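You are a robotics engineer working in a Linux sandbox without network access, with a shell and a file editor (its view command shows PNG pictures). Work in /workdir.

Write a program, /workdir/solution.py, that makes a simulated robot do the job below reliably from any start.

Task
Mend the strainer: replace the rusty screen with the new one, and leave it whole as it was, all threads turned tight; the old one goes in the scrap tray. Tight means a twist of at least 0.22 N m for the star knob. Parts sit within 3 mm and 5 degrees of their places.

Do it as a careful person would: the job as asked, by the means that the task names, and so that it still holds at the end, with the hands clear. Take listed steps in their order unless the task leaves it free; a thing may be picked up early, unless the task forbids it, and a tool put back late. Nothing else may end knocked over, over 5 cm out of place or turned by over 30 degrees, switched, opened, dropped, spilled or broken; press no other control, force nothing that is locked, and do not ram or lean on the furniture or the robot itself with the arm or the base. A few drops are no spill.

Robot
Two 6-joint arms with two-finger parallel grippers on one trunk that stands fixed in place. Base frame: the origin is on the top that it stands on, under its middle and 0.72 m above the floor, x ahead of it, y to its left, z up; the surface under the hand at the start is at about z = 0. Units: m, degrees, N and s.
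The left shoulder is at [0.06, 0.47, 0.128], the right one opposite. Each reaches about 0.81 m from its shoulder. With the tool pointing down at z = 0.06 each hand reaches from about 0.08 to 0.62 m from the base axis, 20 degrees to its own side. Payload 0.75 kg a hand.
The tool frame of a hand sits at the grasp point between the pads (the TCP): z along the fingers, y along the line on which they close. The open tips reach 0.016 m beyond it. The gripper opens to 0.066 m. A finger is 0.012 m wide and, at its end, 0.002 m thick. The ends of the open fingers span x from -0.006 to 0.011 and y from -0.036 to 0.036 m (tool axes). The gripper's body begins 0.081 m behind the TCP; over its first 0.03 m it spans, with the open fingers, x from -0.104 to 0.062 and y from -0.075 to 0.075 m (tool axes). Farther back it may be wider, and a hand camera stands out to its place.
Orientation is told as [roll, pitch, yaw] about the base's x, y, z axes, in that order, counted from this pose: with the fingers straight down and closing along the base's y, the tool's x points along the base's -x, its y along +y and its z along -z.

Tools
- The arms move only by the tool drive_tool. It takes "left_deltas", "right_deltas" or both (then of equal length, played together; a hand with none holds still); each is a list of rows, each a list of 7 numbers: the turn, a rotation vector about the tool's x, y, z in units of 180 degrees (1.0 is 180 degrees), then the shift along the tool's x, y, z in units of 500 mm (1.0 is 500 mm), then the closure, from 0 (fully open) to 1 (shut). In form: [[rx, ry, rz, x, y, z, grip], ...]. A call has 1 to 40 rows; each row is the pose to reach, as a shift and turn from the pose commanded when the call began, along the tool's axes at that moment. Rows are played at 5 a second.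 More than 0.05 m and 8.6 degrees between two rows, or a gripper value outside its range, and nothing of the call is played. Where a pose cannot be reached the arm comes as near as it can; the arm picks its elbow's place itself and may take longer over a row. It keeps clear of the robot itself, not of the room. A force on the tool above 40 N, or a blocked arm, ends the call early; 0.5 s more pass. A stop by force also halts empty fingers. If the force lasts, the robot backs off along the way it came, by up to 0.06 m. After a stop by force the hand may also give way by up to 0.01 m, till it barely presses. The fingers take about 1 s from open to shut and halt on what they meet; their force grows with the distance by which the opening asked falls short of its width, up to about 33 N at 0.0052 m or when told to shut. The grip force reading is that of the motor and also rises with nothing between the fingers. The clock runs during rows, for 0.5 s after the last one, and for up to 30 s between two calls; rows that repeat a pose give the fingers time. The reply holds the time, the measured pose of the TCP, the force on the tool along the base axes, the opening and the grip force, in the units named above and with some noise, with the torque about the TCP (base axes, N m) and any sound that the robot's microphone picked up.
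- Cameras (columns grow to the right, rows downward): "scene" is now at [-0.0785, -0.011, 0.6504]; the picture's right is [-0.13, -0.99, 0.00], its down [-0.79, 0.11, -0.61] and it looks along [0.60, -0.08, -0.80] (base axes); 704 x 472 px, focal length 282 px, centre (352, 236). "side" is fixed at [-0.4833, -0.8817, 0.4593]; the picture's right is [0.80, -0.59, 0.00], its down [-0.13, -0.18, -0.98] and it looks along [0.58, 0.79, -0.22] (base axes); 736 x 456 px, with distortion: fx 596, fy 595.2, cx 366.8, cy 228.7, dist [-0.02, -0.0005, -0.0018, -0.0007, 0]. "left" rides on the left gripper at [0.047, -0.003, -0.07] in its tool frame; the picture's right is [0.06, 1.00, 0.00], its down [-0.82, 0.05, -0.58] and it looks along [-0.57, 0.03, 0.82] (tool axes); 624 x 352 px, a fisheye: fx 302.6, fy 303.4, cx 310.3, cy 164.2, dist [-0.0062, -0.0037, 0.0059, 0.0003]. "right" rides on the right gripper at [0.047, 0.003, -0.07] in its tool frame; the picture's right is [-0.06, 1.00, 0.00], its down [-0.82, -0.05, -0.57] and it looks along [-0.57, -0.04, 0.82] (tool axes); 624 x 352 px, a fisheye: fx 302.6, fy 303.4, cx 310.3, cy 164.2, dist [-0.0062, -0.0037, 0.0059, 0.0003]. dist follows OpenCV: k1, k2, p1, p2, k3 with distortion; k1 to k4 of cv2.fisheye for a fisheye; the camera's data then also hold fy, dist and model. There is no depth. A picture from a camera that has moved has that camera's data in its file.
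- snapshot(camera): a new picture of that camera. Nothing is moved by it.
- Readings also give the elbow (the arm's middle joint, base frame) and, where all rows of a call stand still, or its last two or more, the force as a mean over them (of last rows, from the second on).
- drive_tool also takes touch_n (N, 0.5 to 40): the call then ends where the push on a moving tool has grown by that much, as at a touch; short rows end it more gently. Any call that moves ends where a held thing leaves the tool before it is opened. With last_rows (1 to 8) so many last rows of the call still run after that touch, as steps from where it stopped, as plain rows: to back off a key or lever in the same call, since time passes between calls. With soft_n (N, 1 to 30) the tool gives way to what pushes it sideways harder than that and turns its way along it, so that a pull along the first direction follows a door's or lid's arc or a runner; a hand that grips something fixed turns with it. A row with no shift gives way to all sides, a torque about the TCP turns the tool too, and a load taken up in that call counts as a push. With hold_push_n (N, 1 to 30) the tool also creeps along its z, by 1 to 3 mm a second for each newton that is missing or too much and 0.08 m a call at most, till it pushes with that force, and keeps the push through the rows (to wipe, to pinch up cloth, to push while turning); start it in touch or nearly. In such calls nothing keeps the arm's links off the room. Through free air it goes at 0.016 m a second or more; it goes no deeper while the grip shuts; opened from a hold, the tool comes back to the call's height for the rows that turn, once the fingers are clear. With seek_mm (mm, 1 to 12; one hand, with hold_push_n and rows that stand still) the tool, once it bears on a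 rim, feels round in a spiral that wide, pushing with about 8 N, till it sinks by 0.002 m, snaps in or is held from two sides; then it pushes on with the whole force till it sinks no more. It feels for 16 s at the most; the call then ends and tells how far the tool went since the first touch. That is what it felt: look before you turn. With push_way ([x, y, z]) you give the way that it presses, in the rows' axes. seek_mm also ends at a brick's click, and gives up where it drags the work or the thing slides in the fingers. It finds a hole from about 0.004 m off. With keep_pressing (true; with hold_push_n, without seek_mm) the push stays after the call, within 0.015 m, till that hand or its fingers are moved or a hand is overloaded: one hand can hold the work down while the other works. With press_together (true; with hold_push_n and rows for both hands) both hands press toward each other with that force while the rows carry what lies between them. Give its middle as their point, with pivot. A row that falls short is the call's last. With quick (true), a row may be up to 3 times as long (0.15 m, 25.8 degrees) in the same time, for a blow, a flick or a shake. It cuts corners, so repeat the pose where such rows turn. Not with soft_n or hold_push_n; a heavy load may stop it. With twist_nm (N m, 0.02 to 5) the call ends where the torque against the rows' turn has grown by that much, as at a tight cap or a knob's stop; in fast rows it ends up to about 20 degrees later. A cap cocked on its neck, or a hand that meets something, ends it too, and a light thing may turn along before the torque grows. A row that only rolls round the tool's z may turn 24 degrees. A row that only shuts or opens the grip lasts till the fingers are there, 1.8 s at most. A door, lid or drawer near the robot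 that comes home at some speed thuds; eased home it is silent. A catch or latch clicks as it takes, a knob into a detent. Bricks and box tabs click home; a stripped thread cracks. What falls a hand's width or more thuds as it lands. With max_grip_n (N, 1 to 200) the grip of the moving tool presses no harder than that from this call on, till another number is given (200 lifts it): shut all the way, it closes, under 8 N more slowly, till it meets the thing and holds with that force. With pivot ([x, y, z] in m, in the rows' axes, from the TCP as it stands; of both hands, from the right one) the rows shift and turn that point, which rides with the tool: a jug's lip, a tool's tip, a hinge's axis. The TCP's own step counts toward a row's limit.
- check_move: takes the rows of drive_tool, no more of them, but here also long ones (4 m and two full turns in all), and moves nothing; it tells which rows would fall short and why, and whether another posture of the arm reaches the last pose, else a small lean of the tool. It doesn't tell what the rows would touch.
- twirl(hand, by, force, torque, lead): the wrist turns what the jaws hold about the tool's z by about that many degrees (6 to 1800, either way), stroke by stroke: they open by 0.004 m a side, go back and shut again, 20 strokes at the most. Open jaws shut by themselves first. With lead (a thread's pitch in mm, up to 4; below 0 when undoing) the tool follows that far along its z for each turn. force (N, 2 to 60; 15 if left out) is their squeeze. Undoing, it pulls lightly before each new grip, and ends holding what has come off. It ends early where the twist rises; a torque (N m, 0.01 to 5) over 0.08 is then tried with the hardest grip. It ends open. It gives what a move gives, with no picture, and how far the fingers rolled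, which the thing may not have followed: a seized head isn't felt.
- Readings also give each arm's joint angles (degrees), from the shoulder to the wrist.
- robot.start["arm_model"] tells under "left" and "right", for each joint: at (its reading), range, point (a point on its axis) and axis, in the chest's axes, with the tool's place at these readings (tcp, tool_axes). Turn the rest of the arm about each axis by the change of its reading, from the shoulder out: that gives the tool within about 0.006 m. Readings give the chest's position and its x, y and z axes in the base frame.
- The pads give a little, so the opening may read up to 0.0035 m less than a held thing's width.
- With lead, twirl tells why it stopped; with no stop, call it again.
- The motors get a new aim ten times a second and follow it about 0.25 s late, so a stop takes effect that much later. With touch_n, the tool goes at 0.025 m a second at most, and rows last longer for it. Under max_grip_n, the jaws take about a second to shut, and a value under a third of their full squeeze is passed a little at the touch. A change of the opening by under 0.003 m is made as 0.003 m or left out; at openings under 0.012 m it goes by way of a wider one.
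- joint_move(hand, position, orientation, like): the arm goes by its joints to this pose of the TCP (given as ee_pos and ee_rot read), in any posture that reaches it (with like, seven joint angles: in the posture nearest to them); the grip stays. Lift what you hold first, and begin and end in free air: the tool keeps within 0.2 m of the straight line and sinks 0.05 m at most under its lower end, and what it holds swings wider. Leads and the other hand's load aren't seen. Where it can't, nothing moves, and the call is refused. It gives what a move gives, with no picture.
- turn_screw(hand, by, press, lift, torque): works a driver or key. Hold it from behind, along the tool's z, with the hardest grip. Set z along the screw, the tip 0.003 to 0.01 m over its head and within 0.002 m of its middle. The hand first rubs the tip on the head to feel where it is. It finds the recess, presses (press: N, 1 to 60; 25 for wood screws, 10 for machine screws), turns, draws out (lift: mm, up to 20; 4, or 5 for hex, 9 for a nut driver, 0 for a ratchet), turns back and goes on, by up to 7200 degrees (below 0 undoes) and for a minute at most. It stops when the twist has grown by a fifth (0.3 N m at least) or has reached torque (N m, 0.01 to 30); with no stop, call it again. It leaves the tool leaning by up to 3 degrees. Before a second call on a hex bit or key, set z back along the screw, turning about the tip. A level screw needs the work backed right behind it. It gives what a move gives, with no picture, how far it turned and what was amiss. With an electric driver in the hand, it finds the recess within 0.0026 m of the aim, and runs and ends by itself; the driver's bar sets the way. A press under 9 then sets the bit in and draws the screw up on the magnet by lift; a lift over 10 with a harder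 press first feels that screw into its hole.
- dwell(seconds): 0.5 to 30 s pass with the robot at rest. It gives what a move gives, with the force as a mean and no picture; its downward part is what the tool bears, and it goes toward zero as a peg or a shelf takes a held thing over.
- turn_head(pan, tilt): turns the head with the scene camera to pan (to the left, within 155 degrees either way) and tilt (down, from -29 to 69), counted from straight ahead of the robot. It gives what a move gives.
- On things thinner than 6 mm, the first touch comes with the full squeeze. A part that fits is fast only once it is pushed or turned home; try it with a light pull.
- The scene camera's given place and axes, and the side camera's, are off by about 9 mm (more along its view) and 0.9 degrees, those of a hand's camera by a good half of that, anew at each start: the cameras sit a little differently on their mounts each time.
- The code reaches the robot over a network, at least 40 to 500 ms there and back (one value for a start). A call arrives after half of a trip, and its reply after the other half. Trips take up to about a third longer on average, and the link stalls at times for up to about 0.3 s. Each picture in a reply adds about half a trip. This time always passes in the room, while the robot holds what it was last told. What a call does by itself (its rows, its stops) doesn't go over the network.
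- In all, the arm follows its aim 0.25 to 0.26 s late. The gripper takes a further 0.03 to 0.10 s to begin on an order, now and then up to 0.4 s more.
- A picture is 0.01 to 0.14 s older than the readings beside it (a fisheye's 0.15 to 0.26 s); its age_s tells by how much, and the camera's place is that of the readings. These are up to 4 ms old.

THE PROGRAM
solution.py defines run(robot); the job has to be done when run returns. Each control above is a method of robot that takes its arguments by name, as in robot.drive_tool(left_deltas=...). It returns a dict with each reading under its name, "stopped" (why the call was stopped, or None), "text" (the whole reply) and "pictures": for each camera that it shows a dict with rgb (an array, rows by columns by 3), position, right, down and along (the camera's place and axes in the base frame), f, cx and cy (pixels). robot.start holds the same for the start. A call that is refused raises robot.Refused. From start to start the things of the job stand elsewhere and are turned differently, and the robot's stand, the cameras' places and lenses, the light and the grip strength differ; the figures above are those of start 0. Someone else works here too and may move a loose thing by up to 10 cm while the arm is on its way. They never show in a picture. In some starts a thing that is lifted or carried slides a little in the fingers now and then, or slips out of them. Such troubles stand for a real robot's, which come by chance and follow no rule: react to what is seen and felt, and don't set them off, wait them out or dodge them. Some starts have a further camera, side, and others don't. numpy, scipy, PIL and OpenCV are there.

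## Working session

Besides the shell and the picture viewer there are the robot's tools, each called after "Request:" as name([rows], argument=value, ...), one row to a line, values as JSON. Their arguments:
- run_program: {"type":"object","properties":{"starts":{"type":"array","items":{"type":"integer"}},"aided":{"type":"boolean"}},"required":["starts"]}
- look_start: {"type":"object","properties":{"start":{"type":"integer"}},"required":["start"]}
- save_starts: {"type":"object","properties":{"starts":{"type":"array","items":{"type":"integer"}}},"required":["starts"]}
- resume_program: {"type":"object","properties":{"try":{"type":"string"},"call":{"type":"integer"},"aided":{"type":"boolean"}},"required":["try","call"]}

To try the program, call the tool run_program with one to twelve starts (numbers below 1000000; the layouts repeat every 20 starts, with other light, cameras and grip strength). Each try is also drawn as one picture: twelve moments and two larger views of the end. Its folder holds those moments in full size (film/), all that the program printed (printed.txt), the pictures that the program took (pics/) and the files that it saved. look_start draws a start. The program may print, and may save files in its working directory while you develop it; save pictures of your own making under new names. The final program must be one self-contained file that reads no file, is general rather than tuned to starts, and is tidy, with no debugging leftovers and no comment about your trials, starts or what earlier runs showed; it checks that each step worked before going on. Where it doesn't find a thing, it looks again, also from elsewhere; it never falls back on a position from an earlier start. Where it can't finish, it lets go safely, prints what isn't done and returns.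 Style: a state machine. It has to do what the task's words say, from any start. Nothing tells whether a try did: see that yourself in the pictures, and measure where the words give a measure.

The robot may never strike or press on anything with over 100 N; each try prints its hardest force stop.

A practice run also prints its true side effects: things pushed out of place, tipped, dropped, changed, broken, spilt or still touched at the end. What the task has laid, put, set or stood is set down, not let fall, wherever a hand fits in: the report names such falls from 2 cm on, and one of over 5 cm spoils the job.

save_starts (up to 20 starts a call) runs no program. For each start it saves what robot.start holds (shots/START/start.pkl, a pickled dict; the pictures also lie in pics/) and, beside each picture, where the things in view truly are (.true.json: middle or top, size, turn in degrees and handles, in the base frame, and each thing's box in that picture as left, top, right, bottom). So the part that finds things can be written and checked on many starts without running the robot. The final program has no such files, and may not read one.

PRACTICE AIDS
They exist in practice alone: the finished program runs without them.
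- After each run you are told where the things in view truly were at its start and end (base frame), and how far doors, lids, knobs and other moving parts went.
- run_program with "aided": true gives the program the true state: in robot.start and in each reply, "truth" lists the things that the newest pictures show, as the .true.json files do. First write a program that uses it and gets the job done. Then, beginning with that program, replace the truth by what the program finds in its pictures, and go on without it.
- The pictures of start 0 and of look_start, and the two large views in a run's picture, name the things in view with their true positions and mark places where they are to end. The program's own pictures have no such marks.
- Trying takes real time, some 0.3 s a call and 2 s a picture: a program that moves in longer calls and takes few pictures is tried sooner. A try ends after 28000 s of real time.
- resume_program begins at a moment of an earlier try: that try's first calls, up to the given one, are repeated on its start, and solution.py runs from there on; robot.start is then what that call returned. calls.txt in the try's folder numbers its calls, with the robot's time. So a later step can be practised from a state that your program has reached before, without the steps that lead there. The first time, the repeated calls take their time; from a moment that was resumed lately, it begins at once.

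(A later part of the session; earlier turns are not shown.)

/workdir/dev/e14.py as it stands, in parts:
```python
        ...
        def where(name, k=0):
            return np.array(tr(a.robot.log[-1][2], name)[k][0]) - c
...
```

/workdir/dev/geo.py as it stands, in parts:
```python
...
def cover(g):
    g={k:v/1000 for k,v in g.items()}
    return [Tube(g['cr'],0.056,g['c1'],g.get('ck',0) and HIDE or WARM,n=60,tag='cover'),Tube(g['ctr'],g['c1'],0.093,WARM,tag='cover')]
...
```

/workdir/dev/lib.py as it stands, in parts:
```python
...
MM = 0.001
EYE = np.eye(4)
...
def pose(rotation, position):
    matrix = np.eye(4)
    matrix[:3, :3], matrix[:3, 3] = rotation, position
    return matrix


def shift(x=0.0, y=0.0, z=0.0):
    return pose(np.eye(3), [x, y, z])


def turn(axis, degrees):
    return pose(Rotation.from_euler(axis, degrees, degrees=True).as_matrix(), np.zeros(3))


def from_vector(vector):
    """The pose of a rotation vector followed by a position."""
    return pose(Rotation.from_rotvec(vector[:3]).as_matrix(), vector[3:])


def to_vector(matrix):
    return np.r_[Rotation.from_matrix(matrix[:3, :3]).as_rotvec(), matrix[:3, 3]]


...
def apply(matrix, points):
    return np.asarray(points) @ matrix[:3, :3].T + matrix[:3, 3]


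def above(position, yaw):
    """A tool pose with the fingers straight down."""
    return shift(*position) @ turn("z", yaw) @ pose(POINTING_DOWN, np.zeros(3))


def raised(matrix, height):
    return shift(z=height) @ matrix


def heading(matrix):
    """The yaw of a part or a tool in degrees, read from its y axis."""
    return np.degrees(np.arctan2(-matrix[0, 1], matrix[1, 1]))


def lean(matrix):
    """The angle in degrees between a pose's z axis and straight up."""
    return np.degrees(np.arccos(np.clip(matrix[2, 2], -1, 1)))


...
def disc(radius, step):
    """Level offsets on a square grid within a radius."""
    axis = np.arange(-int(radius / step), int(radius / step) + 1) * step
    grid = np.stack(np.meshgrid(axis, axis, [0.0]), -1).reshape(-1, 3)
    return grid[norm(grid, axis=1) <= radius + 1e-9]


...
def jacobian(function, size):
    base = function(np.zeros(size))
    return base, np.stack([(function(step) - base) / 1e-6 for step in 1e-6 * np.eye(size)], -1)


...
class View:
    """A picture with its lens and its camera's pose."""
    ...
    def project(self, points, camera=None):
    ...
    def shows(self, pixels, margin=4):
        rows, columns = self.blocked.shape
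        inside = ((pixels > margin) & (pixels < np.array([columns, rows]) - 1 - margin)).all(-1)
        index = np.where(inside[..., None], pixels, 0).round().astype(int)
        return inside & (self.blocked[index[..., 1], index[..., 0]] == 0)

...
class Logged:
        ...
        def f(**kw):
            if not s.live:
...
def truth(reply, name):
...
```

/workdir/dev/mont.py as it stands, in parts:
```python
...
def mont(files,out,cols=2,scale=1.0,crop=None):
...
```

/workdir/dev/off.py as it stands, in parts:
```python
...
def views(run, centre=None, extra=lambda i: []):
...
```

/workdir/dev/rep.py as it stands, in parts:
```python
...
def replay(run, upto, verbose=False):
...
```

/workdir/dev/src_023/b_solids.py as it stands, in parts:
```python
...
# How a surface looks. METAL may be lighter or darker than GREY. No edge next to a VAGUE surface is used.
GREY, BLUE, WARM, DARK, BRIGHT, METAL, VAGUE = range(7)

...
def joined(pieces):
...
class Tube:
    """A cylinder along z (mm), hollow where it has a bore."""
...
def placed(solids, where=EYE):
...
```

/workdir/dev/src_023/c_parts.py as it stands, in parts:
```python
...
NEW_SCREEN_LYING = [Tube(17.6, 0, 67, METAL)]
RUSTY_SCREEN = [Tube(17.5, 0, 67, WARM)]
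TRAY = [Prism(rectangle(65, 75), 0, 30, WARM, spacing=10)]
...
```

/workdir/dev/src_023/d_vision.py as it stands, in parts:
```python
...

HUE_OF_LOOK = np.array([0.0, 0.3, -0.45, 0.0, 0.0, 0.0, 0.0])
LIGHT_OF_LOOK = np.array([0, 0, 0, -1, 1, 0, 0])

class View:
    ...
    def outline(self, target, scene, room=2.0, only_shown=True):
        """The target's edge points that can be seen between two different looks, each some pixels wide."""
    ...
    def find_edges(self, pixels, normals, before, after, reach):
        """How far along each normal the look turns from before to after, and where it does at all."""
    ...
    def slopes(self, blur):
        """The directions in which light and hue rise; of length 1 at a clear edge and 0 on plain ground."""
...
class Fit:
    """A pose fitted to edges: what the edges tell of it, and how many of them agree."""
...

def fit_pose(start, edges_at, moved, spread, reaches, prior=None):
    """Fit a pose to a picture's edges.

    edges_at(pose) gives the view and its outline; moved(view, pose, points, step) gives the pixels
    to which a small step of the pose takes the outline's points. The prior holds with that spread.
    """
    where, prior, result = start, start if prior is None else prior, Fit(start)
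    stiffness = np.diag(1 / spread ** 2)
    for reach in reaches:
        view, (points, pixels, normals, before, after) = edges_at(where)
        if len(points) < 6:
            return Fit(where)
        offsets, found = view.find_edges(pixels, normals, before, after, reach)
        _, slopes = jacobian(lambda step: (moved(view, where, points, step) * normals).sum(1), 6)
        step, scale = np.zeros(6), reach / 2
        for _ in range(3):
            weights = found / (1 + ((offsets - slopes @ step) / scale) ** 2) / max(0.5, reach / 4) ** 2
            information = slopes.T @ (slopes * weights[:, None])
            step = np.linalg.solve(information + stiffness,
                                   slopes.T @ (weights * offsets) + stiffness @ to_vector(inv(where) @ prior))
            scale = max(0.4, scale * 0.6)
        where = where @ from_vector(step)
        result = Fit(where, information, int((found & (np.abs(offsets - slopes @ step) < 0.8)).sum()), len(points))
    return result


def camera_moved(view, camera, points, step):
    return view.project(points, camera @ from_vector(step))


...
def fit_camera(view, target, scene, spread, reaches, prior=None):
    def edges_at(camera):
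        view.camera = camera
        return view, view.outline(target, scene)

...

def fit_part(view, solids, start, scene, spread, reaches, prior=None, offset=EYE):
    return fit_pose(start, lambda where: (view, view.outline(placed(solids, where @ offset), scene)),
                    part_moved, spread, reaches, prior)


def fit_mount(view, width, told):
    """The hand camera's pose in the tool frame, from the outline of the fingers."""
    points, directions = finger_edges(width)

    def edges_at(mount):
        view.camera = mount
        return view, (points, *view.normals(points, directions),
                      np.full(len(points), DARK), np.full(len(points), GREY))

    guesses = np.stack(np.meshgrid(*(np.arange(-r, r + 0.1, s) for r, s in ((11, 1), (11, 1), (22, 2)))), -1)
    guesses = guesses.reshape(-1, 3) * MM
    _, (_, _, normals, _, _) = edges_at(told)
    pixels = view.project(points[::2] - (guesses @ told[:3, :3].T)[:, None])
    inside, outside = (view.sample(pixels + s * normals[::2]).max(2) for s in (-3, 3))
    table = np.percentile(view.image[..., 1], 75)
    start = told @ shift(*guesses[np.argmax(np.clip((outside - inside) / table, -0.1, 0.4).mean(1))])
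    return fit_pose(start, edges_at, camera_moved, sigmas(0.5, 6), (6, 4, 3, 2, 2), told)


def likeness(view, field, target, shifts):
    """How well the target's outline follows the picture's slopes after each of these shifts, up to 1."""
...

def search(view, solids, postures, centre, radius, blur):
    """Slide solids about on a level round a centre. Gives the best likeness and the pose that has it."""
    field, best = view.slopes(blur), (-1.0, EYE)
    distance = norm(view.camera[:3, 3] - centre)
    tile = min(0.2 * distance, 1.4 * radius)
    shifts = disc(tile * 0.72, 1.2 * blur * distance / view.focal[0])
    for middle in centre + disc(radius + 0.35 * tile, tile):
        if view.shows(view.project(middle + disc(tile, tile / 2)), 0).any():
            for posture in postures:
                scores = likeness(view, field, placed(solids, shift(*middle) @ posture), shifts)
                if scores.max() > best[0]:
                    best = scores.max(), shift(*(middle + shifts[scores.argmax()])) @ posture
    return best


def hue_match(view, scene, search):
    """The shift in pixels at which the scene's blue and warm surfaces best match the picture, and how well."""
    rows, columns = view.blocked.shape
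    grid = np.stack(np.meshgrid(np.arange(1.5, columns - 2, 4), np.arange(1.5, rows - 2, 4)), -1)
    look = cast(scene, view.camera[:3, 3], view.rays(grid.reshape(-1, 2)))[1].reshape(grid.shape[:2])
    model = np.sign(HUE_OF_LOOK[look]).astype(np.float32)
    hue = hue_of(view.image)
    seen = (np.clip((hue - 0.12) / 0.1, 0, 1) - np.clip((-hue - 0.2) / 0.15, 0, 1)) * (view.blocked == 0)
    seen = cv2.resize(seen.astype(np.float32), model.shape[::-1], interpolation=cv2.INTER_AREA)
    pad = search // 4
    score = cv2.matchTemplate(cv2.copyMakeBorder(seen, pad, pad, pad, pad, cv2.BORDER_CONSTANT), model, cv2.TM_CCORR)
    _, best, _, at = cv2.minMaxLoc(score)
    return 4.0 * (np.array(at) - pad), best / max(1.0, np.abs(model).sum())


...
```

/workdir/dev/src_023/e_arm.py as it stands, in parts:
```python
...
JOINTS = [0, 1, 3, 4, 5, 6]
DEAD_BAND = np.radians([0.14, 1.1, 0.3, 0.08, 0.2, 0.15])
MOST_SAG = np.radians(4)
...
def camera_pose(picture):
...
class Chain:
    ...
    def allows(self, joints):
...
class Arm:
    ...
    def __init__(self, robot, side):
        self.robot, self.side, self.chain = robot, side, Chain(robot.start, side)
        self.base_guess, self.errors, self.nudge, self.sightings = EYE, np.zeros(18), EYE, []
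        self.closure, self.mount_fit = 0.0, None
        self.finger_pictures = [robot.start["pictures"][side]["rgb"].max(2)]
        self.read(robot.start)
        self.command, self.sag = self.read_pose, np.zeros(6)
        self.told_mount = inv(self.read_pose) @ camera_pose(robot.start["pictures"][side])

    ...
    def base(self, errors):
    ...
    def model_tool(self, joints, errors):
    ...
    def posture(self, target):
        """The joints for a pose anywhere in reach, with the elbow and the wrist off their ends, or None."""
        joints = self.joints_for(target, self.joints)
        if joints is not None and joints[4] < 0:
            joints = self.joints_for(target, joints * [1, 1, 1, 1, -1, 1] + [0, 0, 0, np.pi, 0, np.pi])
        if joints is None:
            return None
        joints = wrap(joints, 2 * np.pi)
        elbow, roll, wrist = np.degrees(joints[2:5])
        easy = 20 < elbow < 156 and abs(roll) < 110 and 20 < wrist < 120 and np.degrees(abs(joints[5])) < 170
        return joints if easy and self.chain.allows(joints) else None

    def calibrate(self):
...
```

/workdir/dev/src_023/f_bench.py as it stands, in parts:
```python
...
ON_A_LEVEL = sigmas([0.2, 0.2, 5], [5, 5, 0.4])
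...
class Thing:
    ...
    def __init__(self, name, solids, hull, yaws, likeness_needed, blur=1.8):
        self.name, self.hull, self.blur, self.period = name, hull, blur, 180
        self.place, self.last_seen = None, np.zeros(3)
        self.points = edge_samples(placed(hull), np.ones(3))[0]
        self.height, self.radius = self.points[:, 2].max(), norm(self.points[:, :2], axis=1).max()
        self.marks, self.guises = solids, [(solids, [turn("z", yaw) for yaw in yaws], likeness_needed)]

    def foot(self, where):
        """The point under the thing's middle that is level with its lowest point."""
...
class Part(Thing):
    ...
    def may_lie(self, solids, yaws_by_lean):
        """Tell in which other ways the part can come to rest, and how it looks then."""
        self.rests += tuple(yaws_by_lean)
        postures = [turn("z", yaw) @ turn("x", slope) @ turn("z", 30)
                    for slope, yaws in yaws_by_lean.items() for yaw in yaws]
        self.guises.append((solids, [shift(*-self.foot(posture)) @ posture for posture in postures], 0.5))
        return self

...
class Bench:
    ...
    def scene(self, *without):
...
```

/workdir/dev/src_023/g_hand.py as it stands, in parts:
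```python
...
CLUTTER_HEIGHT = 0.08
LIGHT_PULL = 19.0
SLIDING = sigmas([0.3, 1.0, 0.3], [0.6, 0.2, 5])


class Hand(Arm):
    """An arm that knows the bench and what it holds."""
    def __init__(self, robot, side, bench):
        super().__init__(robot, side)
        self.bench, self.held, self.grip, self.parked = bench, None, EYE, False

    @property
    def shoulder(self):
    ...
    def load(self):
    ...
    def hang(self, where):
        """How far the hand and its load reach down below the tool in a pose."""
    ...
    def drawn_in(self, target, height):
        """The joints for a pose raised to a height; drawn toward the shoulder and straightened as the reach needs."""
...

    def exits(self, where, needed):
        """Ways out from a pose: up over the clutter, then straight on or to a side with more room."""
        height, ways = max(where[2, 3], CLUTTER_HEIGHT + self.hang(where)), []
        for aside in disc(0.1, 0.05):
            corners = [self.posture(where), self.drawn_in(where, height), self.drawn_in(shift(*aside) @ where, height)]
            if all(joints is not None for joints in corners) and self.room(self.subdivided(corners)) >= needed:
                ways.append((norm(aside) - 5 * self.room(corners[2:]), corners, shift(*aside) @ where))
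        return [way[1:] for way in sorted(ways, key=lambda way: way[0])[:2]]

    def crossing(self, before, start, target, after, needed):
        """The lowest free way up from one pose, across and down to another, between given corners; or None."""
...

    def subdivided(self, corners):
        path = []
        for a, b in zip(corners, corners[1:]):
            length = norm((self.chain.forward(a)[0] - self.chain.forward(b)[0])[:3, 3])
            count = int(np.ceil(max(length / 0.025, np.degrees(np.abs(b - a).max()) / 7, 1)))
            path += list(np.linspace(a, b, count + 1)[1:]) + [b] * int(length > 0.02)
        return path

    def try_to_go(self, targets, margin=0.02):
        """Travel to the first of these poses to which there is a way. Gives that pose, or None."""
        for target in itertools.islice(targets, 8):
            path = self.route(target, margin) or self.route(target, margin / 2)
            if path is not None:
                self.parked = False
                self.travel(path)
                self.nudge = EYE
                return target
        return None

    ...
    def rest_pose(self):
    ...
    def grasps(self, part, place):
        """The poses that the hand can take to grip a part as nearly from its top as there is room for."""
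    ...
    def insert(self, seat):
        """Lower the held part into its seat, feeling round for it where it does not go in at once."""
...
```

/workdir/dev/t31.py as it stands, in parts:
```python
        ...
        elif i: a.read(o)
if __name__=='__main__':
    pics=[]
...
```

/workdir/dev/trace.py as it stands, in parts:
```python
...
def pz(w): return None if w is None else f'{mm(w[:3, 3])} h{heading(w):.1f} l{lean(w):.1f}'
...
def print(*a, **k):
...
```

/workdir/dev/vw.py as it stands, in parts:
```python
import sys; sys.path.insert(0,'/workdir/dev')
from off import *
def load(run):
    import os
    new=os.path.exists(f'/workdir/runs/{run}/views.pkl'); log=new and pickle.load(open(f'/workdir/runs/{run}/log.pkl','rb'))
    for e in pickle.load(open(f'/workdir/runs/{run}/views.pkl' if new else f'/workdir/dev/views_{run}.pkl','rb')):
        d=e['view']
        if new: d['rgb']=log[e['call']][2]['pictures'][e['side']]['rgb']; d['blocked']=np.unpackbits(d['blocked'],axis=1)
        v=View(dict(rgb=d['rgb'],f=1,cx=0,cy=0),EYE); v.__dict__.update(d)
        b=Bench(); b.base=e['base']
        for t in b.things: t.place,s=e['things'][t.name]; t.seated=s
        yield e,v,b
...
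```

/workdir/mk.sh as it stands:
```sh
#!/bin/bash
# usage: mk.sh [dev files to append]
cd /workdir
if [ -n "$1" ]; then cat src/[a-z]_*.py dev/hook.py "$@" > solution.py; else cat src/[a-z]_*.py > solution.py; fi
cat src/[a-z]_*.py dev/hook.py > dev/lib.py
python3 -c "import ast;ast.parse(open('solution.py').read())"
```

```bash
cd /workdir; cat > /tmp/e1.py <<'EOF'
import sys; sys.path.insert(0,'/workdir/dev'); from ed import *
cut('src/g_hand.py','    def exits(self','    def subdivided(self','''    def crossing(self, target, goal, margin):
        """The lowest free way up, across and down to a pose with these joints, or None."""
        start, needed = self.tool, min(margin, self.room([self.joints]), self.room([goal])) - 2 * MM
        lowest = max(start[2, 3], target[2, 3])
        if norm((target - start)[:2, 3]) > 0.02:
            lowest = max(lowest, CLUTTER_HEIGHT + max(self.hang(start), self.hang(target)))
        over_strainer = [pose(where[:3, :3], [0.02, 0, 0]) for where in (start, target)]
        for height in np.arange(lowest, max(0.37, lowest + MM), 0.02):
            for via in ([], over_strainer):
                corners = [self.drawn_in(where, height) for where in (start, *via, target)]
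                if all(corner is not None for corner in corners):
                    path = self.subdivided([self.joints, *corners, goal])
                    if self.room(path) >= needed:
                        return path
        return None

    def detour(self, goal, margin):
        """A way to these joints that is grown at random from both ends, gaining room and height; or None."""
        def measure(joints):
            tool = self.model_tool(joints, self.errors)
            return tool[:3, 3], self.room([joints]), tool[2, 3] - self.hang(tool)

        def free(joints):
            point, room, height = measure(joints)
            return (room + 2 * MM > min(margin, *(r + 0.05 * norm(point - p) for p, r, _ in ends)) and
                    height + 2 * MM > min(CLUTTER_HEIGHT, *(h + 0.7 * norm((point - p)[:2]) for p, _, h in ends)))

        def steps(start, aim):
            return np.linspace(start, aim, int(norm((aim - start) * LEVERS) / 0.012) + 2)[1:]

        def grow(tree, aim):
            branch = min(tree, key=lambda branch: norm((branch[-1] - aim) * LEVERS))
            for joints in itertools.takewhile(free, steps(branch[-1], aim)):
                branch = branch + [joints]
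                tree.append(branch)
            return branch

        ends, trees = [measure(self.joints), measure(goal)], [[[self.joints]], [[goal]]]
        for side in [0, 1] * 150:
            swing = self.chance.normal(0, np.radians([20, 15, 25, 5, 12, 70])) * self.chance.uniform(0.15, 1)
            swing[4] -= swing[1] + swing[2]
            near = trees[side][self.chance.integers(len(trees[side]))][-1]
            branch = grow(trees[side], np.clip(near + swing, *EASY_JOINTS))
            other = grow(trees[1 - side], branch[-1])
            if np.allclose(branch[-1], other[-1]):
                way, corners = (branch + other[::-1])[::-1 if side else 1], [self.joints]
                while len(way) > 1:
                    way = way[next((i for i in range(len(way) - 1, 1, -3) if all(map(free, steps(way[0], way[i])))), 1):]
                    corners.append(way[0])
                return self.subdivided(corners)
        return None

    def route(self, target, margin):
        """A way to a pose that keeps clear of everything, or None."""
        goal = self.posture(target)
        return None if goal is None else (self.crossing(target, goal, margin) or self.crossing(target, goal, margin / 2)
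                                          or self.detour(goal, margin * 0.7))

''')
sub('src/g_hand.py','path = self.route(target, margin) or self.route(target, margin / 2)','path = self.route(target, margin)')
sub('src/g_hand.py','''        self.bench, self.held, self.grip, self.parked = bench, None, EYE, False
''','''        self.bench, self.held, self.grip, self.parked = bench, None, EYE, False
        self.chance = np.random.default_rng(0)
''')
sub('src/g_hand.py','LIGHT_PULL = 19.0\n','LIGHT_PULL = 19.0\nLEVERS = np.array([0.4, 0.4, 0.35, 0.2, 0.2, 0.1])\n')
sub('src/e_arm.py','''        elbow, roll, wrist = np.degrees(joints[2:5])
        easy = 20 < elbow < 156 and abs(roll) < 110 and 20 < wrist < 120 and np.degrees(abs(joints[5])) < 170
        return joints if easy and self.chain.allows(joints) else None
''','''        return joints if (np.clip(joints, *EASY_JOINTS) == joints).all() else None
''')
sub('src/e_arm.py','DEAD_BAND = ','EASY_JOINTS = np.radians([(-170, -100, 20, -110, 20, -170), (170, 68, 156, 110, 120, 170)])\nDEAD_BAND = ')
EOF
python3 /tmp/e1.py; ./mk.sh dev/trace.py
cat > dev/t40.py <<'EOF'
from vw import *
import time
def setup(run, call, side='left'):
    log=pickle.load(open(f'runs/{run}/log.pkl','rb'))
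    class R: start=log[0][2]
    for e,v,b in load(run):
        if e['call']>=call: break
    b.overview=View(log[0][2]['pictures']['scene'], b.base@camera_pose(log[0][2]['pictures']['scene']))
    h=Hand(R,side,b); h.base_guess=b.base; h.width=0.066
    return e,v,b,h
def rep(h,tag,target):
    t=time.time(); goal=h.posture(target)
    c=h.crossing(target,goal,0.01); t1=time.time()
    p=c or h.detour(goal,0.014)
    print(tag,'cross' if c else 'detour' if p else 'NONE',p and len(p),'room',round(h.room([h.joints])*1e3),round(h.room([goal])*1e3),p and round(h.room(p)*1e3),'t',round(t1-t,1),round(time.time()-t1,1))
    return p
if __name__=='__main__':
    e,v,b,h=setup('025_start113',261); h.joints=h.posture(e['tool']); k=b.cover; k.place=shift(-.2204,.0709)
    G=h.grasps(k,k.place); print(len(G))
    for g in G[:4]:
        p=rep(h,pz(g),raised(g,.033))
        if p:
            for j in p[::3]: print('   ',pz(h.model_tool(j,h.errors)))
    e,v,b,h=setup('025_start101',175); print({t.name:pz(t.place) for t in b.things})
    b.cover.place=shift(.1,.398)
    for yaw in range(0,360,30):
        j=h.posture(above((.1,.398,.075),yaw))
        if j is None: continue
        h.joints=j; rep(h,yaw,h.rest_pose())
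EOF
python3 dev/t40.py
```

```text
20
[-220.4   70.9   34. ] h-150.0 l180.0 cross 8 room 43 17 17 t 0.0 0.0
    [-185.    90.4  133.3] h-150.1 l179.3
    [-220.4   70.9  133.3] h-150.0 l180.0
    [-220.4   70.9   67. ] h-150.0 l180.0
[-220.4   70.9   34. ] h-165.0 l180.0 cross 8 room 43 17 17 t 0.1 0.0
    [-185.    90.4  133.3] h-150.1 l179.3
    [-220.4   70.9  133.3] h-165.0 l180.0
    [-220.4   70.9   67. ] h-165.0 l180.0
[-220.4   70.9   34. ] h-135.0 l180.0 cross 9 room 43 17 17 t 0.0 0.0
    [-185.    90.4  133.3] h-150.1 l179.3
    [-220.4   70.9  133.3] h-135.0 l180.0
    [-220.9   69.6   88.8] h-135.0 l180.0
[-220.4   70.9   34. ] h180.0 l180.0 cross 10 room 43 17 17 t 0.0 0.0
    [-185.    90.4  133.3] h-150.1 l179.3
    [-211.3   75.4  133.5] h-172.5 l179.8
    [-220.9   69.5  110.9] h-180.0 l180.0
    [-220.4   70.9   67. ] h-180.0 l180.0
{'left star knob': '[ -0.  197.    0.1] h-30.0 l0.0', 'right star knob': '[ 238.2 -239.5   -0.3] h60.0 l0.0', 'clamp bar': '[-79.5 278.6   1.2] h-90.0 l0.0', 'cover': None, 'rusty screen': '[ 0.  0. 16.] h-0.0 l0.0', 'new screen': '[-137.3  195.4    0. ] h-0.0 l0.0', 'scrap tray': '[  90.7 -226.8    0. ] h-0.0 l0.0', 'leaflet': '[215.1 126.2   0. ] h18.0 l0.0'}
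0 cross 19 room 4 137 6 t 0.1 0.0
30 detour 16 room 9 137 11 t 0.6 1.4
60 detour 15 room 8 137 9 t 0.7 0.8
90 cross 24 room 7 137 6 t 0.1 0.1
120 detour 19 room 7 137 8 t 1.3 1.3
150 detour 21 room 12 137 12 t 1.1 0.8
180 cross 43 room 4 137 5 t 0.1 0.1
210 detour 27 room 9 137 11 t 0.6 0.9
240 detour 23 room 8 137 7 t 0.8 0.9
270 cross 30 room 9 137 9 t 0.1 0.1
300 detour 16 room -15 137 -13 t 0.8 0.5
330 cross 22 room -17 137 -17 t 0.1 0.1
```

```bash
cd /workdir; cat > dev/t41.py <<'EOF'
import sys; sys.path.insert(0,'/workdir/dev')
from rep import *
import time, numpy as np
m,job=replay('025_start113',261)
h=job.hand; k=job.bench.cover; print(m.pz(h.tool), m.pz(k.place), k.yaw_taken)
for g in h.grasps(k,k.place)[:3]:
    T=m.raised(g,.033); goal=h.posture(T); t=time.time(); c=h.crossing(T,goal,.01); p=c or h.detour(goal,.014)
    print(m.pz(g), bool(c), h.room([goal]), p and h.room(p), time.time()-t)
    if not c and p:
        for j in p: print('   ',m.pz(h.model_tool(j,h.errors)), round(h.room([j])*1e3))
EOF
time python3 dev/t41.py
```

```text
calls 262 clock 603.0 real 80 cpu 83
[-185.    90.4  133.3] h-150.1 l179.3 [-220.4   70.9    0.2] h0.0 l0.1 -104.87783905806174
[-220.4   70.9   34.2] h-105.0 l180.0 False 0.014935102441679834 0.014935102441679834 1.5409393310546875
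    [-189.7   86.8  125.5] h-144.4 l179.5 42
    [-194.1   83.8  117.4] h-138.7 l179.6 41
    [-198.6   81.   109.3] h-133.1 l179.7 38
    [-203.    78.4  101. ] h-127.5 l179.7 32
    [-207.5   76.1   92.7] h-121.9 l179.8 27
    [-211.9   74.    84.4] h-116.2 l179.9 22
    [-216.3   72.1   75.9] h-110.6 l179.9 18
    [-220.6   70.5   67.4] h-104.9 l179.9 15
    [-220.6   70.5   67.4] h-104.9 l179.9 15
[-220.4   70.9   34.2] h-150.0 l180.0 True 0.016918267763317004 0.016918267763317004 0.047725677490234375
[-220.4   70.9   34.2] h-165.0 l180.0 True 0.016921514183088713 0.016921514183088713 0.04828214645385742
real	1m23.556s
user	1m23.382s
sys	0m2.520s
```

```bash
cd /workdir; cat > dev/t42.py <<'EOF'
# index of close views of dropped parts, with truth
from vw import *
import glob, os
NAMES={'star knob':'knob','strainer cover':'cover','rusty screen':'rusty screen','new screen':'new screen','clamp bar':'clamp bar'}
out=[]
for run in sorted(os.path.basename(p[:-10]) for p in glob.glob('runs/02[2-9]*/views.pkl')+glob.glob('runs/0[3-9]*/views.pkl')):
    if len(sys.argv)>1 and not run.startswith(tuple(sys.argv[1:])): continue
    log=pickle.load(open(f'runs/{run}/log.pkl','rb'))
    if 'truth' not in log[0][2]: continue
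    c=np.array(truth(log[0][2],'strainer cover')[0]['centre'])*[1,1,0]
    groups={}
    for e,v,b in load(run):
        for t in log[e['call']][2].get('truth',[]):
            if t['name'] not in NAMES or 'centre' not in t: continue
            p=np.array(t['centre'])-c; name=NAMES[t['name']]
            if e['held'] and name in e['held']: continue
            odd=t['tilt']>8 or (p[2]>.045 and not {'knob':abs(abs(p[1])-.056)<.003 and abs(p[0])<.003,'cover':norm(p-[0,0,.075])<.004,'clamp bar':norm(p-[0,0,.1])<.004}.get(name,norm(p-[0,0,.05])<.004))
            d=norm(v.camera[:3,3]-p)
            if odd and d<.26 and v.shows(v.project(p[None]),25)[0] and norm(v.project(p)-v.centre)<170:
                key=(name,tuple((p/.004).round()),round(t['tilt']/10))
                groups.setdefault(key,dict(run=run,name=name,p=p,yaw=t['yaw'],tilt=t['tilt'],views=[]))['views'].append((e['call'],round(d*1e3),round(heading(e['tool']))))
    for g in groups.values():
        out.append(g); print(run[:3]+run[9:],g['name'],(g['p']*1e3).round().astype(int),g['yaw'],g['tilt'],len(g['views']),g['views'][:5])
pickle.dump(out,open('dev/odd.pkl' if len(sys.argv)==1 else f'dev/odd_{sys.argv[1]}.pkl','wb'))
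EOF
python3 dev/t42.py | cut -c1-170
```

```text
0220 knob [159  18  12] -100.0 180 3 [(76, 182, -30), (79, 176, 89), (82, 121, 21)]
0220 knob [106 217  12] -90.0 180 4 [(97, 183, 30), (100, 114, 30), (105, 181, 90), (108, 114, 30)]
0220 knob [109 217  12] -119.0 180 34 [(120, 179, 60), (123, 113, 1), (135, 181, 60), (138, 115, 3), (154, 183, 59)]
0220 knob [113 216  12] -117.0 180 8 [(169, 182, 60), (172, 113, 2), (256, 183, 59), (259, 115, 2), (447, 181, 60)]
02211 knob [116 224  12] 75.0 180 2 [(116, 184, -90), (119, 106, -105)]
02211 knob [123 217  12] 105.0 180 40 [(149, 178, -150), (152, 107, -75), (196, 176, -150), (199, 107, -73), (212, 178, -150)]
02211 knob [121 215  12] 107.0 180 2 [(274, 179, -149), (277, 107, -74)]
02211 knob [125 209  12] 108.0 180 2 [(292, 179, -150), (295, 108, -72)]
02211 knob [126 213  12] 104.0 180 2 [(495, 178, -150), (498, 107, -75)]
02213 knob [140 -29  12] -30.0 180 2 [(152, 179, -30), (155, 117, -89)]
02213 knob [105 271  12] -26.0 180 6 [(185, 185, -150), (188, 116, -83), (432, 187, -150), (435, 118, -78), (530, 193, -150)]
02213 knob [102 277  12] 7.0 180 10 [(216, 186, -150), (219, 118, -112), (246, 183, -150), (249, 116, -109), (296, 184, -150)]
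02213 knob [100 278  12] 44.0 180 4 [(231, 183, -150), (234, 117, -77), (779, 183, -150), (782, 116, -74)]
02213 knob [101 276  12] -114.0 180 32 [(313, 184, -150), (316, 117, -116), (321, 187, -150), (324, 118, -115), (354, 184, -150)]
02213 knob [100 274  12] 104.0 180 2 [(466, 185, -150), (469, 118, -77)]
02213 knob [ 98 275  12] 105.0 180 2 [(681, 186, -150), (684, 117, -75)]
02214 knob [85  3 15] 20.0 51 3 [(119, 259, -119), (124, 167, -120), (127, 115, 156)]
0222 clamp bar [ -1   3 127] -90.0 0 2 [(173, 225, -60), (176, 119, -90)]
0226 knob [95 98 15] -83.0 53 4 [(98, 192, 120), (103, 179, 150), (302, 206, -102), (332, 209, -101)]
0226 knob [ 61 214  12] 136.0 180 4 [(284, 165, 179), (287, 102, -103), (299, 164, 179), (302, 102, -102)]
0226 knob [ 62 215  12] 139.0 180 2 [(329, 164, 179), (332, 103, -101)]
0226 knob [ 61 219  12] 164.0 180 2 [(365, 169, 31), (368, 103, -17)]
0226 knob [ 63 219  12] 168.0 180 10 [(380, 170, 31), (383, 102, -10), (398, 171, 31), (401, 102, -16), (417, 169, 31)]
0226 knob [ 64 223  12] 165.0 180 2 [(480, 166, 31), (483, 105, -16)]
0228 knob [186  98  15] -88.0 46 8 [(91, 203, 60), (94, 198, 90), (97, 203, 30), (133, 197, -31), (136, 229, 30)]
0230 rusty screen [ 80 -79  18] 66.0 90 12 [(206, 194, 90), (211, 119, 155), (221, 187, 90), (226, 131, 155), (241, 188, 90)]
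02311 cover [ 4  6 89] -87.0 30 2 [(218, 219, -120), (221, 127, -120)]
02314 knob [168   7  16] -19.0 90 36 [(94, 190, 0), (97, 195, 60), (106, 189, 60), (109, 188, 0), (147, 175, -60)]
02317 clamp bar [  1   0 100] -90.0 180 1 [(739, 135, -90)]
02319 cover [-274  -51   28] 106.0 108 1 [(186, 150, -167)]
02319 cover [-269  -54   27] 158.0 108 1 [(206, 111, -167)]
0232 rusty screen [ 66 -12  22] -66.0 81 3 [(342, 172, 30), (350, 178, 30), (355, 118, -154)]
0232 rusty screen [118   1  18] -63.0 90 2 [(375, 175, 30), (379, 119, 27)]
0234 knob [-182  -44   15] 120.0 51 1 [(102, 144, 164)]
0234 knob [ 91 146  16] -111.0 90 2 [(351, 193, -60), (354, 127, -19)]
0234 knob [121 140  15] -77.0 51 2 [(368, 195, 30), (371, 132, 25)]
0234 knob [123 137  15] -73.0 51 4 [(381, 188, 30), (384, 132, 30), (393, 189, 30), (396, 132, 30)]
0234 knob [127 132  15] -64.0 51 2 [(406, 188, 30), (409, 145, -107)]
0234 knob [127 146  15] -40.0 41 2 [(439, 188, -90), (442, 130, -75)]
0236 knob [ 89 104  16] -113.0 90 16 [(98, 176, 30), (101, 179, 0), (104, 166, -120), (107, 173, 90), (119, 176, 179)]
0238 knob [100 106  12] -98.0 180 2 [(347, 185, -90), (350, 114, -158)]
0238 knob [107 216  16] 15.0 90 23 [(364, 205, -60), (368, 139, 106), (373, 189, 60), (376, 191, 90), (382, 184, 60)]
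```

```bash
cd /workdir; cat > dev/t43.py <<'EOF'
import pickle,glob,numpy as np,re
for p in sorted(glob.glob('runs/0[12][0-9]_*/log.pkl')):
    if p<'runs/018': continue
    log=pickle.load(open(p,'rb'))
    for i,(n,kw,o) in enumerate(log):
        if n=='drive_tool' and 'left the tool' in o['text'] and o['stopped']!='injected':
            s='left' if 'left_deltas' in kw else 'right'
            j=i-1
            while not (log[j][0]=='drive_tool' and s+'_deltas' in log[j][1] and log[j][1][s+'_deltas'][-1][6]<1): j-=1
            q=[log[k][2] for k in range(j+1,i+1) if log[k][0]=='drive_tool']
            P=np.array([x[s+'_ee_pos'] for x in q]); T=[x['clock'] for x in q]
            print(p[5:-8],i,s,'w',q[-2][s+'_width'] if len(q)>1 else None,'calls',len(q),'d',((P[-1]-P[0])*1e3).round(),'z',P[-1,2],'t',round(T[-1]-T[0],1),'dt',round(T[-1]-T[-2],1) if len(T)>1 else None)
EOF
python3 dev/t43.py
```

```text
018_start2 127 left w 0.0246 calls 3 d [-0.  1. 39.] z 0.149 t 4.9 dt 2.4
018_start4 50 left w None calls 1 d [0. 0. 0.] z 0.1208 t 0.0 dt None
019_start5 164 left w 0.0314 calls 6 d [-147.   57.   37.] z 0.171 t 9.6 dt 3.0
020_start7 123 left w 0.031 calls 6 d [ 17. 142.  38.] z 0.1779 t 11.2 dt 3.2
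021_start10 252 left w 0.0246 calls 3 d [  2.   0. 104.] z 0.1239 t 4.3 dt 2.0
022_start0 661 left w 0.0312 calls 2 d [-1.  2. 24.] z 0.0494 t 2.2 dt 2.2
022_start13 802 left w 0.0309 calls 3 d [ 4. -1. 26.] z 0.0465 t 27.6 dt 25.9
023_start2 242 left w 0.0458 calls 3 d [ -2.   1. 135.] z 0.2241 t 6.3 dt 3.5
023_start2 361 left w 0.0338 calls 3 d [  1. -12. 160.] z 0.1841 t 6.4 dt 4.5
023_start4 108 left w 0.0357 calls 2 d [ 0.  1. 19.] z 0.0411 t 2.0 dt 2.0
023_start8 279 right w 0.0246 calls 3 d [  2.   1. 106.] z 0.1257 t 4.2 dt 2.0
025_start114 208 right w 0.0342 calls 2 d [ 0.  0. 47.] z 0.1262 t 3.1 dt 3.1
025_start126 203 left w 0.0461 calls 2 d [-1.  2. 34.] z 0.1279 t 2.4 dt 2.4
025_start126 239 right w 0.0344 calls 2 d [ 1. -0. 60.] z 0.1388 t 3.8 dt 3.8
```

```bash
cd /workdir
cat > /tmp/e2.py <<'EOF'
import sys; sys.path.insert(0,'/workdir/dev'); from ed import *
# solids
sub('src/b_solids.py','''GREY, BLUE, WARM, DARK, BRIGHT, METAL, VAGUE = range(7)''','''GREY, BLUE, WARM, RUST, DARK, BRIGHT, METAL, VAGUE = range(8)''')
sub('src/d_vision.py','''HUE_OF_LOOK = np.array([0.0, 0.3, -0.45, 0.0, 0.0, 0.0, 0.0])
LIGHT_OF_LOOK = np.array([0, 0, 0, -1, 1, 0, 0])''','''HUE_OF_LOOK = np.array([0.0, 0.3, -0.45, -0.45, 0.0, 0.0, 0.0, 0.0])
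LIGHT_OF_LOOK = np.array([0, 0, 0, -1, -1, 1, 0, 0])''')
sub('src/c_parts.py','RUSTY_SCREEN = [Tube(17.5, 0, 67, WARM)]','RUSTY_SCREEN = [Tube(17.5, 0.1, 66.9, RUST)] + [Tube(17.6, z, z + 0.1, WARM, bore=15.5) for z in (0, 66.9)]')
# fits over several views
cut('src/d_vision.py','def fit_pose(','def camera_moved(','''def fit_pose(start, edges_at, moved, spread, reaches, prior=None):
    """Fit a pose to the edges in pictures.

    edges_at(pose) gives each view with its outline; moved(view, pose, points, step) gives the pixels
    to which a small step of the pose takes the outline's points. The prior holds with that spread.
    """
    where, prior, result = start, start if prior is None else prior, Fit(start)
    stiffness = np.diag(1 / spread ** 2)
    for reach in reaches:
        rows = [(*view.find_edges(pixels, normals, before, after, reach),
                 jacobian(lambda step: (moved(view, where, points, step) * normals).sum(1), 6)[1])
                for view, (points, pixels, normals, before, after) in edges_at(where) if len(points) >= 6]
        if not rows:
            return Fit(where)
        (offsets, found, slopes), step, scale = joined(rows), np.zeros(6), reach / 2
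        for _ in range(3):
            weights = found / (1 + ((offsets - slopes @ step) / scale) ** 2) / max(0.5, reach / 4) ** 2
            information = slopes.T @ (slopes * weights[:, None])
            step = np.linalg.solve(information + stiffness,
                                   slopes.T @ (weights * offsets) + stiffness @ to_vector(inv(where) @ prior))
            scale = max(0.4, scale * 0.6)
        where = where @ from_vector(step)
        result = Fit(where, information, int((found & (np.abs(offsets - slopes @ step) < 0.8)).sum()), len(found))
    return result


''')
sub('src/d_vision.py','return view, view.outline(target, scene)','return [(view, view.outline(target, scene))]')
cut('src/d_vision.py','def fit_part(','def fit_mount(','''def fit_part(views, solids, start, scene, spread, reaches, offset=EYE):
    return fit_pose(start, lambda where: [(view, view.outline(placed(solids, where @ offset), scene)) for view in views],
                    part_moved, spread, reaches)


''')
sub('src/d_vision.py','''        return view, (points, *view.normals(points, directions),
                      np.full(len(points), DARK), np.full(len(points), GREY))''','''        return [(view, (points, *view.normals(points, directions),
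                        np.full(len(points), DARK), np.full(len(points), GREY)))]''')
sub('src/d_vision.py','_, (_, _, normals, _, _) = edges_at(told)','view.camera = told\n    normals = view.normals(points, directions)[1]')
cut('src/d_vision.py','def search(','def hue_match(','''def search(views, looks, postures, centre, radius, blur):
    """Slide a thing about on a level round a centre; looks(pose) gives its solids. Views may disagree a little.

    Gives the likeness and the pose of the best matches, the best first.
    """
    fields, matches = [view.slopes(blur) for view in views], []
    distance = norm(views[0].camera[:3, 3] - centre)
    tile, step = min(0.2 * distance, 2 * radius), 1.2 * blur * distance / views[0].focal[0]
    axis = np.arange(-tile / 2, (tile + step) / 2, step)
    shifts = np.stack(np.meshgrid(axis, axis, [0.0]), -1).reshape(-1, 3)
    slack = np.ones([1 + 2 * round(2 * MM / step) * (len(views) > 1)] * 2, np.uint8)
    for middle in centre + disc(radius + 0.35 * tile, tile):
        if views[0].shows(views[0].project(middle + disc(tile, tile / 2)), 0).any():
            for posture in postures:
                where = shift(*middle) @ posture
                scores = [likeness(view, field, looks(where), shifts).reshape(len(axis), -1)
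                          for view, field in zip(views, fields)]
                scores = np.mean([0.8 * cv2.dilate(score, slack) + 0.2 * score for score in scores], axis=0)
                matches.append((scores.max(), shift(*shifts[scores.argmax()]) @ where))
    return sorted(matches, key=lambda match: -match[0])


''')
EOF
python3 /tmp/e2.py; grep -n "fit_part\|search(" src/[e-h]*.py
```

```text
src/f_bench.py:151:            score, where = search(view, solids, postures, np.array([centre[0], centre[1], 0]), radius, thing.blur)
src/f_bench.py:163:            score, where = search(view, solids, postures, foot, 0.012, min(thing.blur, 1.4))
src/f_bench.py:169:            fit = fit_part(view, thing.marks if upright else solids, level, self.scene(thing),
src/f_bench.py:182:        fit = fit_part(view, part.marks, part.seat, self.scene(part), sigmas(0.3, 2), (4, 3, 2, 2))
src/g_hand.py:225:        fit = fit_part(view, part.marks, start, self.bench.scene(), SLIDING, (4, 3, 2, 2), offset=self.grip)
src/g_hand.py:289:            fit = fit_part(self.picture(), part.marks, part.place, self.bench.scene(part), ON_A_LEVEL, (8, 4, 2, 2))
src/h_job.py:62:            score, where = search(view, BODY, [turn("z", yaw) for yaw in range(-90, 90, 15)],
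src/h_job.py:64:            fit = fit_part(view, BODY, where, [], sigmas([0.01, 0.01, 10], [10, 10, 0.01]), (5, 3, 2, 2))
```

```bash
cd /workdir; cat > /tmp/e3.py <<'EOF'
import sys; sys.path.insert(0,'/workdir/dev'); from ed import *
F='src/f_bench.py'
sub(F,'''        self.marks, self.guises = solids, [(solids, [turn("z", yaw) for yaw in yaws], likeness_needed)]
''','''        self.solids = self.marks = self.tipped_solids = solids
        self.standing, self.lying, self.likeness_needed = [turn("z", yaw) for yaw in yaws], [], likeness_needed

    def solids_in(self, where):
        return self.solids if lean(where) < 20 else self.tipped_solids

    def looks(self, where):
        return placed(self.solids_in(where), where)
''')
sub(F,'''        self.guises.append((solids, [shift(*-self.foot(posture)) @ posture for posture in postures], 0.5))
''','''        self.tipped_solids, self.lying = solids, [shift(*-self.foot(posture)) @ posture for posture in postures]
''')
EOF
python3 /tmp/e3.py; ./mk.sh dev/trace.py
sed -i 's/def s_(\*a): o=_s(\*a); LAST\[.s.\].append(round(float(o\[0\]),2)); return o/def s_(*a): o=_s(*a); LAST["s"].append(round(float(o[0][0]),2) if o else None); return o/' dev/vw.py
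cat > dev/t44.py <<'EOF'
from vw import *
import time
def rate(b,views,thing,where,solids=None):
    level=shift(*thing.foot(where)); offset=inv(level)@where
    fits=[fit_part([v],solids or thing.solids_in(where),level,b.scene(thing),ON_A_LEVEL,(6,4,2,2),offset) for v in views]
    st=np.array([to_vector(inv(level)@f.where) for f in fits])
    return level@from_vector(st.mean(0))@offset,[round(f.share,2) for f in fits],st[:,3:].std(0).max()*1e3
CASES=[('023_start14',[94,97,147]),('023_start14',[106,109,147]),('023_start6',[98,104,119]),('023_start6',[101,107,125]),('023_start8',[364,373,376]),('023_start8',[368,382,390]),('023_start4',[381,384]),('023_start4',[406,409]),('023_start4',[439,442]),('022_start6',[98,103,302]),('022_start8',[91,94,133]),('022_start0',[76,79,82]),('022_start14',[119,124,127]),('023_start0',[206,211,226]),('023_start2',[342,350,355])]
odd=pickle.load(open('dev/odd.pkl','rb')); cache={}
for run,calls in CASES:
    if run not in cache: cache={run:{e['call']:(e,v,b) for e,v,b in load(run) if any(e['call'] in c for r,c in CASES if r==run)}}
    g=[g for g in odd if g['run']==run and calls[0] in [x[0] for x in g['views']]][0]
    views=[cache[run][c][1] for c in calls]; b=cache[run][calls[0]][2]
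    th=min([t for t in b.things if g['name'] in t.name],key=lambda t:(t.seated, 0 if t.place is None else norm(t.place[:3,3]-g['p'])))
    print(run,calls,g['name'],(g['p']*1e3).round(),g['yaw'],g['tilt'],[round(heading(cache[run][c][0]['tool'])) for c in calls])
    t=time.time(); foot=g['p']*[1,1,0]+[.004,-.003,0]
    M=search(views,th.looks,th.standing+th.lying,foot,.016,1.4); seen=[]
    for s,w in M:
        if all(w[:3,2]@o[:3,2]<.8 for o in seen):
            seen.append(w); p,sh,sd=rate(b,views,th,w)
            print('    %.2f'%s,'l%.0f h%.0f'%(lean(p),heading(p)),'err',((apply(p,[0,0,th.height/2])-g['p'])*1e3).round(),sh,'sd%.1f'%sd,'M%.2f'%(s+np.mean(sh)))
            if len(seen)==4: break
    print('    t',round(time.time()-t,1))
EOF
python3 dev/t44.py
```

```text
023_start14 [94, 97, 147] knob [168.   7.  16.] -19.0 90 [0, 60, -60]
    0.31 l90 h166 err [-5.  3.  0.] [0.49, 0.39, 0.51] sd1.2 M0.77
    0.30 l90 h-107 err [-0. -1.  0.] [0.39, 0.57, 0.46] sd0.5 M0.78
    0.27 l53 h-150 err [-1.  2. -1.] [0.33, 0.24, 0.34] sd1.2 M0.57
    0.26 l90 h-26 err [1. 8. 1.] [0.36, 0.42, 0.23] sd1.1 M0.60
    t 3.5
023_start14 [106, 109, 147] knob [168.   7.  16.] -19.0 90 [60, 0, -60]
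    0.31 l90 h-107 err [ 0. -1.  0.] [0.6, 0.37, 0.45] sd0.7 M0.78
    0.29 l53 h-153 err [-1.  1. -1.] [0.46, 0.35, 0.31] sd0.7 M0.66
    0.28 l53 h134 err [-5.  7. -1.] [0.19, 0.5, 0.34] sd1.3 M0.63
    0.26 l90 h166 err [-5.  4.  0.] [0.46, 0.49, 0.5] sd1.1 M0.75
    t 4.1
023_start6 [98, 104, 119] knob [ 89. 104.  16.] -113.0 90 [30, -120, 179]
    0.27 l90 h154 err [0. 1. 0.] [0.51, 0.52, 0.72] sd1.1 M0.85
    0.25 l53 h105 err [ 0. -1. -1.] [0.25, 0.13, 0.35] sd1.2 M0.49
    0.24 l90 h-105 err [ 0. -6.  0.] [0.49, 0.26, 0.3] sd1.1 M0.59
    0.21 l53 h13 err [-0.  2. -1.] [0.23, 0.44, 0.23] sd0.7 M0.51
    t 3.9
023_start6 [101, 107, 125] knob [ 89. 104.  16.] -113.0 90 [0, 90, -150]
    0.30 l90 h163 err [-0. -0.  0.] [0.42, 0.32, 0.63] sd1.1 M0.76
    0.26 l90 h-91 err [-0. -8.  0.] [0.34, 0.43, 0.19] sd0.9 M0.58
    0.21 l53 h164 err [ 0. -6. -1.] [0.23, 0.28, 0.32] sd0.7 M0.49
    0.21 l53 h105 err [ 1. -1. -1.] [0.23, 0.17, 0.27] sd1.5 M0.43
    t 4.0
023_start8 [364, 373, 376] knob [107. 216.  16.] 15.0 90 [-60, 60, 90]
    0.55 l90 h-75 err [ 0. -0.  0.] [0.96, 0.67, 0.51] sd0.2 M1.26
    0.34 l53 h-3 err [ 2.  2. -1.] [0.39, 0.24, 0.35] sd0.7 M0.67
    0.33 l53 h-93 err [ 1.  3. -1.] [0.43, 0.35, 0.24] sd0.9 M0.67
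    0.33 l90 h107 err [-1.  1.  0.] [0.43, 0.36, 0.32] sd1.3 M0.70
    t 3.7
023_start8 [368, 382, 390] knob [107. 216.  16.] 15.0 90 [106, 60, 0]
    0.37 l90 h-75 err [ 0. -0. -0.] [0.45, 0.52, 0.51] sd0.7 M0.86
    0.37 l90 h105 err [-1.  4.  1.] [0.54, 0.29, 0.67] sd0.7 M0.87
    0.36 l90 h-165 err [-6. -1.  0.] [0.46, 0.58, 0.43] sd0.8 M0.85
    0.33 l53 h-104 err [-0.  1. -1.] [0.16, 0.38, 0.22] sd0.5 M0.58
    t 4.9
023_start4 [381, 384] knob [123. 137.  15.] -73.0 51 [30, 30]
    0.68 l0 h-1 err [-4. -9. -4.] [0.56, 0.61] sd0.2 M1.27
    0.63 l53 h18 err [-0. -1. -0.] [0.62, 0.65] sd0.2 M1.26
    0.54 l53 h-43 err [ 4. -8.  0.] [0.48, 0.26] sd0.3 M0.91
    0.45 l53 h72 err [-8. -2.  0.] [0.46, 0.34] sd0.2 M0.85
    t 2.7
023_start4 [406, 409] knob [127. 132.  15.] -64.0 51 [30, -107]
    0.72 l53 h27 err [-0. -0. -0.] [0.68, 0.81] sd0.2 M1.47
    0.62 l0 h10 err [-3. -8. -4.] [0.49, 0.54] sd0.6 M1.13
    0.48 l53 h-24 err [ 5. -5.  0.] [0.43, 0.29] sd0.6 M0.84
    0.46 l90 h-75 err [ -0. -10.   2.] [0.49, 0.53] sd0.1 M0.97
    t 2.6
023_start4 [439, 442] knob [127. 146.  15.] -40.0 41 [-90, -75]
    0.57 l0 h36 err [ 2.  7. -4.] [0.58, 0.54] sd0.3 M1.13
    0.49 l53 h-156 err [-0. -2.  0.] [0.43, 0.48] sd0.5 M0.95
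    0.48 l53 h-77 err [10.  2.  0.] [0.36, 0.49] sd0.3 M0.91
    0.43 l53 h151 err [-6.  4.  0.] [0.39, 0.38] sd0.5 M0.81
    t 2.7
022_start6 [98, 103, 302] knob [95. 98. 15.] -83.0 53 [120, 150, -102]
    0.50 l53 h137 err [-1. -0.  0.] [0.74, 0.71, 0.58] sd1.4 M1.18
    0.32 l0 h0 err [ 8.  1. -4.] [0.31, 0.35, 0.32] sd1.2 M0.64
    0.27 l53 h-169 err [ 2. -5.  0.] [0.45, 0.46, 0.08] sd5.1 M0.60
    0.26 l53 h15 err [12. 10.  0.] [0.47, 0.36, 0.5] sd2.2 M0.70
    t 3.3
022_start8 [91, 94, 133] knob [186.  98.  15.] -88.0 46 [60, 90, -31]
    0.37 l53 h-169 err [-5. -4.  0.] [0.56, 0.26, 0.57] sd0.6 M0.83
    0.26 l90 h106 err [ -1. -10.   1.] [0.35, 0.35, 0.21] sd1.3 M0.56
    0.25 l90 h21 err [  4. -13.   2.] [0.27, 0.6, 0.22] sd0.5 M0.62
    0.25 l90 h57 err [  3. -11.   1.] [0.28, 0.31, 0.17] sd0.7 M0.51
    t 3.8
022_start0 [76, 79, 82] knob [159.  18.  12.] -100.0 180 [-30, 89, 21]
    0.61 l180 h170 err [-2.  1. -0.] [0.71, 0.76, 0.62] sd0.9 M1.30
    0.30 l90 h-105 err [-7. -7.  4.] [0.43, 0.38, 0.43] sd0.9 M0.71
    0.29 l0 h60 err [-2. -2. -1.] [0.28, 0.27, 0.29] sd0.6 M0.57
    0.29 l53 h149 err [3. 3. 3.] [0.46, 0.25, 0.53] sd1.5 M0.70
    t 3.3
022_start14 [119, 124, 127] knob [85.  3. 15.] 20.0 51 [-119, -120, 156]
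    0.67 l53 h112 err [-0. -1. -0.] [0.66, 0.85, 0.72] sd0.6 M1.41
    0.36 l0 h-0 err [ 6. -3. -4.] [0.33, 0.45, 0.44] sd1.6 M0.77
    0.30 l53 h173 err [ 0. -6.  0.] [0.36, 0.37, 0.3] sd1.4 M0.64
    0.27 l53 h58 err [4. 5. 0.] [0.42, 0.44, 0.42] sd0.7 M0.70
    t 2.2
023_start0 [206, 211, 226] rusty screen [ 80. -79.  18.] 66.0 90 [90, 155, 155]
    0.34 l90 h156 err [-0.  0. -1.] [0.75, 0.64, 0.9] sd1.1 M1.11
    0.10 l90 h-99 err [14.  8. -1.] [0.2, 0.0, 0.06] sd1.4 M0.19
    0.08 l0 h-0 err [13. -6. 16.] [0.12, 0.14, 0.12] sd0.6 M0.20
    0.07 l90 h90 err [ 7.  6. -1.] [0.18, 0.03, 0.0] sd0.8 M0.14
    t 0.7
023_start2 [342, 350, 355] rusty screen [ 66. -12.  22.] -66.0 81 [30, 30, -154]
    0.18 l90 h-143 err [ 2. -5. -5.] [0.25, 0.33, 0.25] sd0.8 M0.46
    0.13 l90 h100 err [-13.  -6.  -5.] [0.07, 0.07, 0.0] sd1.4 M0.18
    0.10 l90 h175 err [-1. 12. -5.] [0.38, 0.35, 0.1] sd0.8 M0.38
    0.09 l0 h0 err [ -6. -11.  12.] [0.13, 0.12, 0.13] sd0.8 M0.22
    t 0.9
```

```bash
cd /workdir; cat > dev/t45.py <<'EOF'
from vw import *
odd=pickle.load(open('dev/odd.pkl','rb')); ims=[]
for run,calls,h in [('023_start8',[364,368,373,376,382,390],-75),('023_start14',[94,97,106,109,147],-109),('023_start6',[98,119,125],157),('023_start4',[351,354],-21)]:
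    c={e['call']:(e,v,b) for e,v,b in load(run) if e['call'] in calls}
    g=[g for g in odd if g['run']==run and calls[0] in [x[0] for x in g['views']]][0]
    for call in calls:
        e,v,b=c[call]; k=b.knobs[0]; w=turn('z',h)@turn('x',90)@turn('z',30); w=shift(*(g['p']-apply(w,[0,0,.0115])))@w
        u=v.project(g['p']).round().astype(int); R=48; S=4
        crop=cv2.copyMakeBorder(v.rgb,R,R,R,R,0)[u[1]:u[1]+2*R,u[0]:u[0]+2*R]
        im=cv2.resize(np.clip(crop*1.5,0,255).astype(np.uint8),None,fx=S,fy=S,interpolation=cv2.INTER_CUBIC)
        for p in v.outline(k.looks(w),[],.3,False)[1]: cv2.circle(im,tuple(((p-u+R+.5)*S-.5).round().astype(int).tolist()),1,(0,255,0),-1)
        ims.append(im[...,::-1].copy())
mont(ims,'view/a.png',4)
EOF
python3 dev/t45.py
```

```text
(no output)
```

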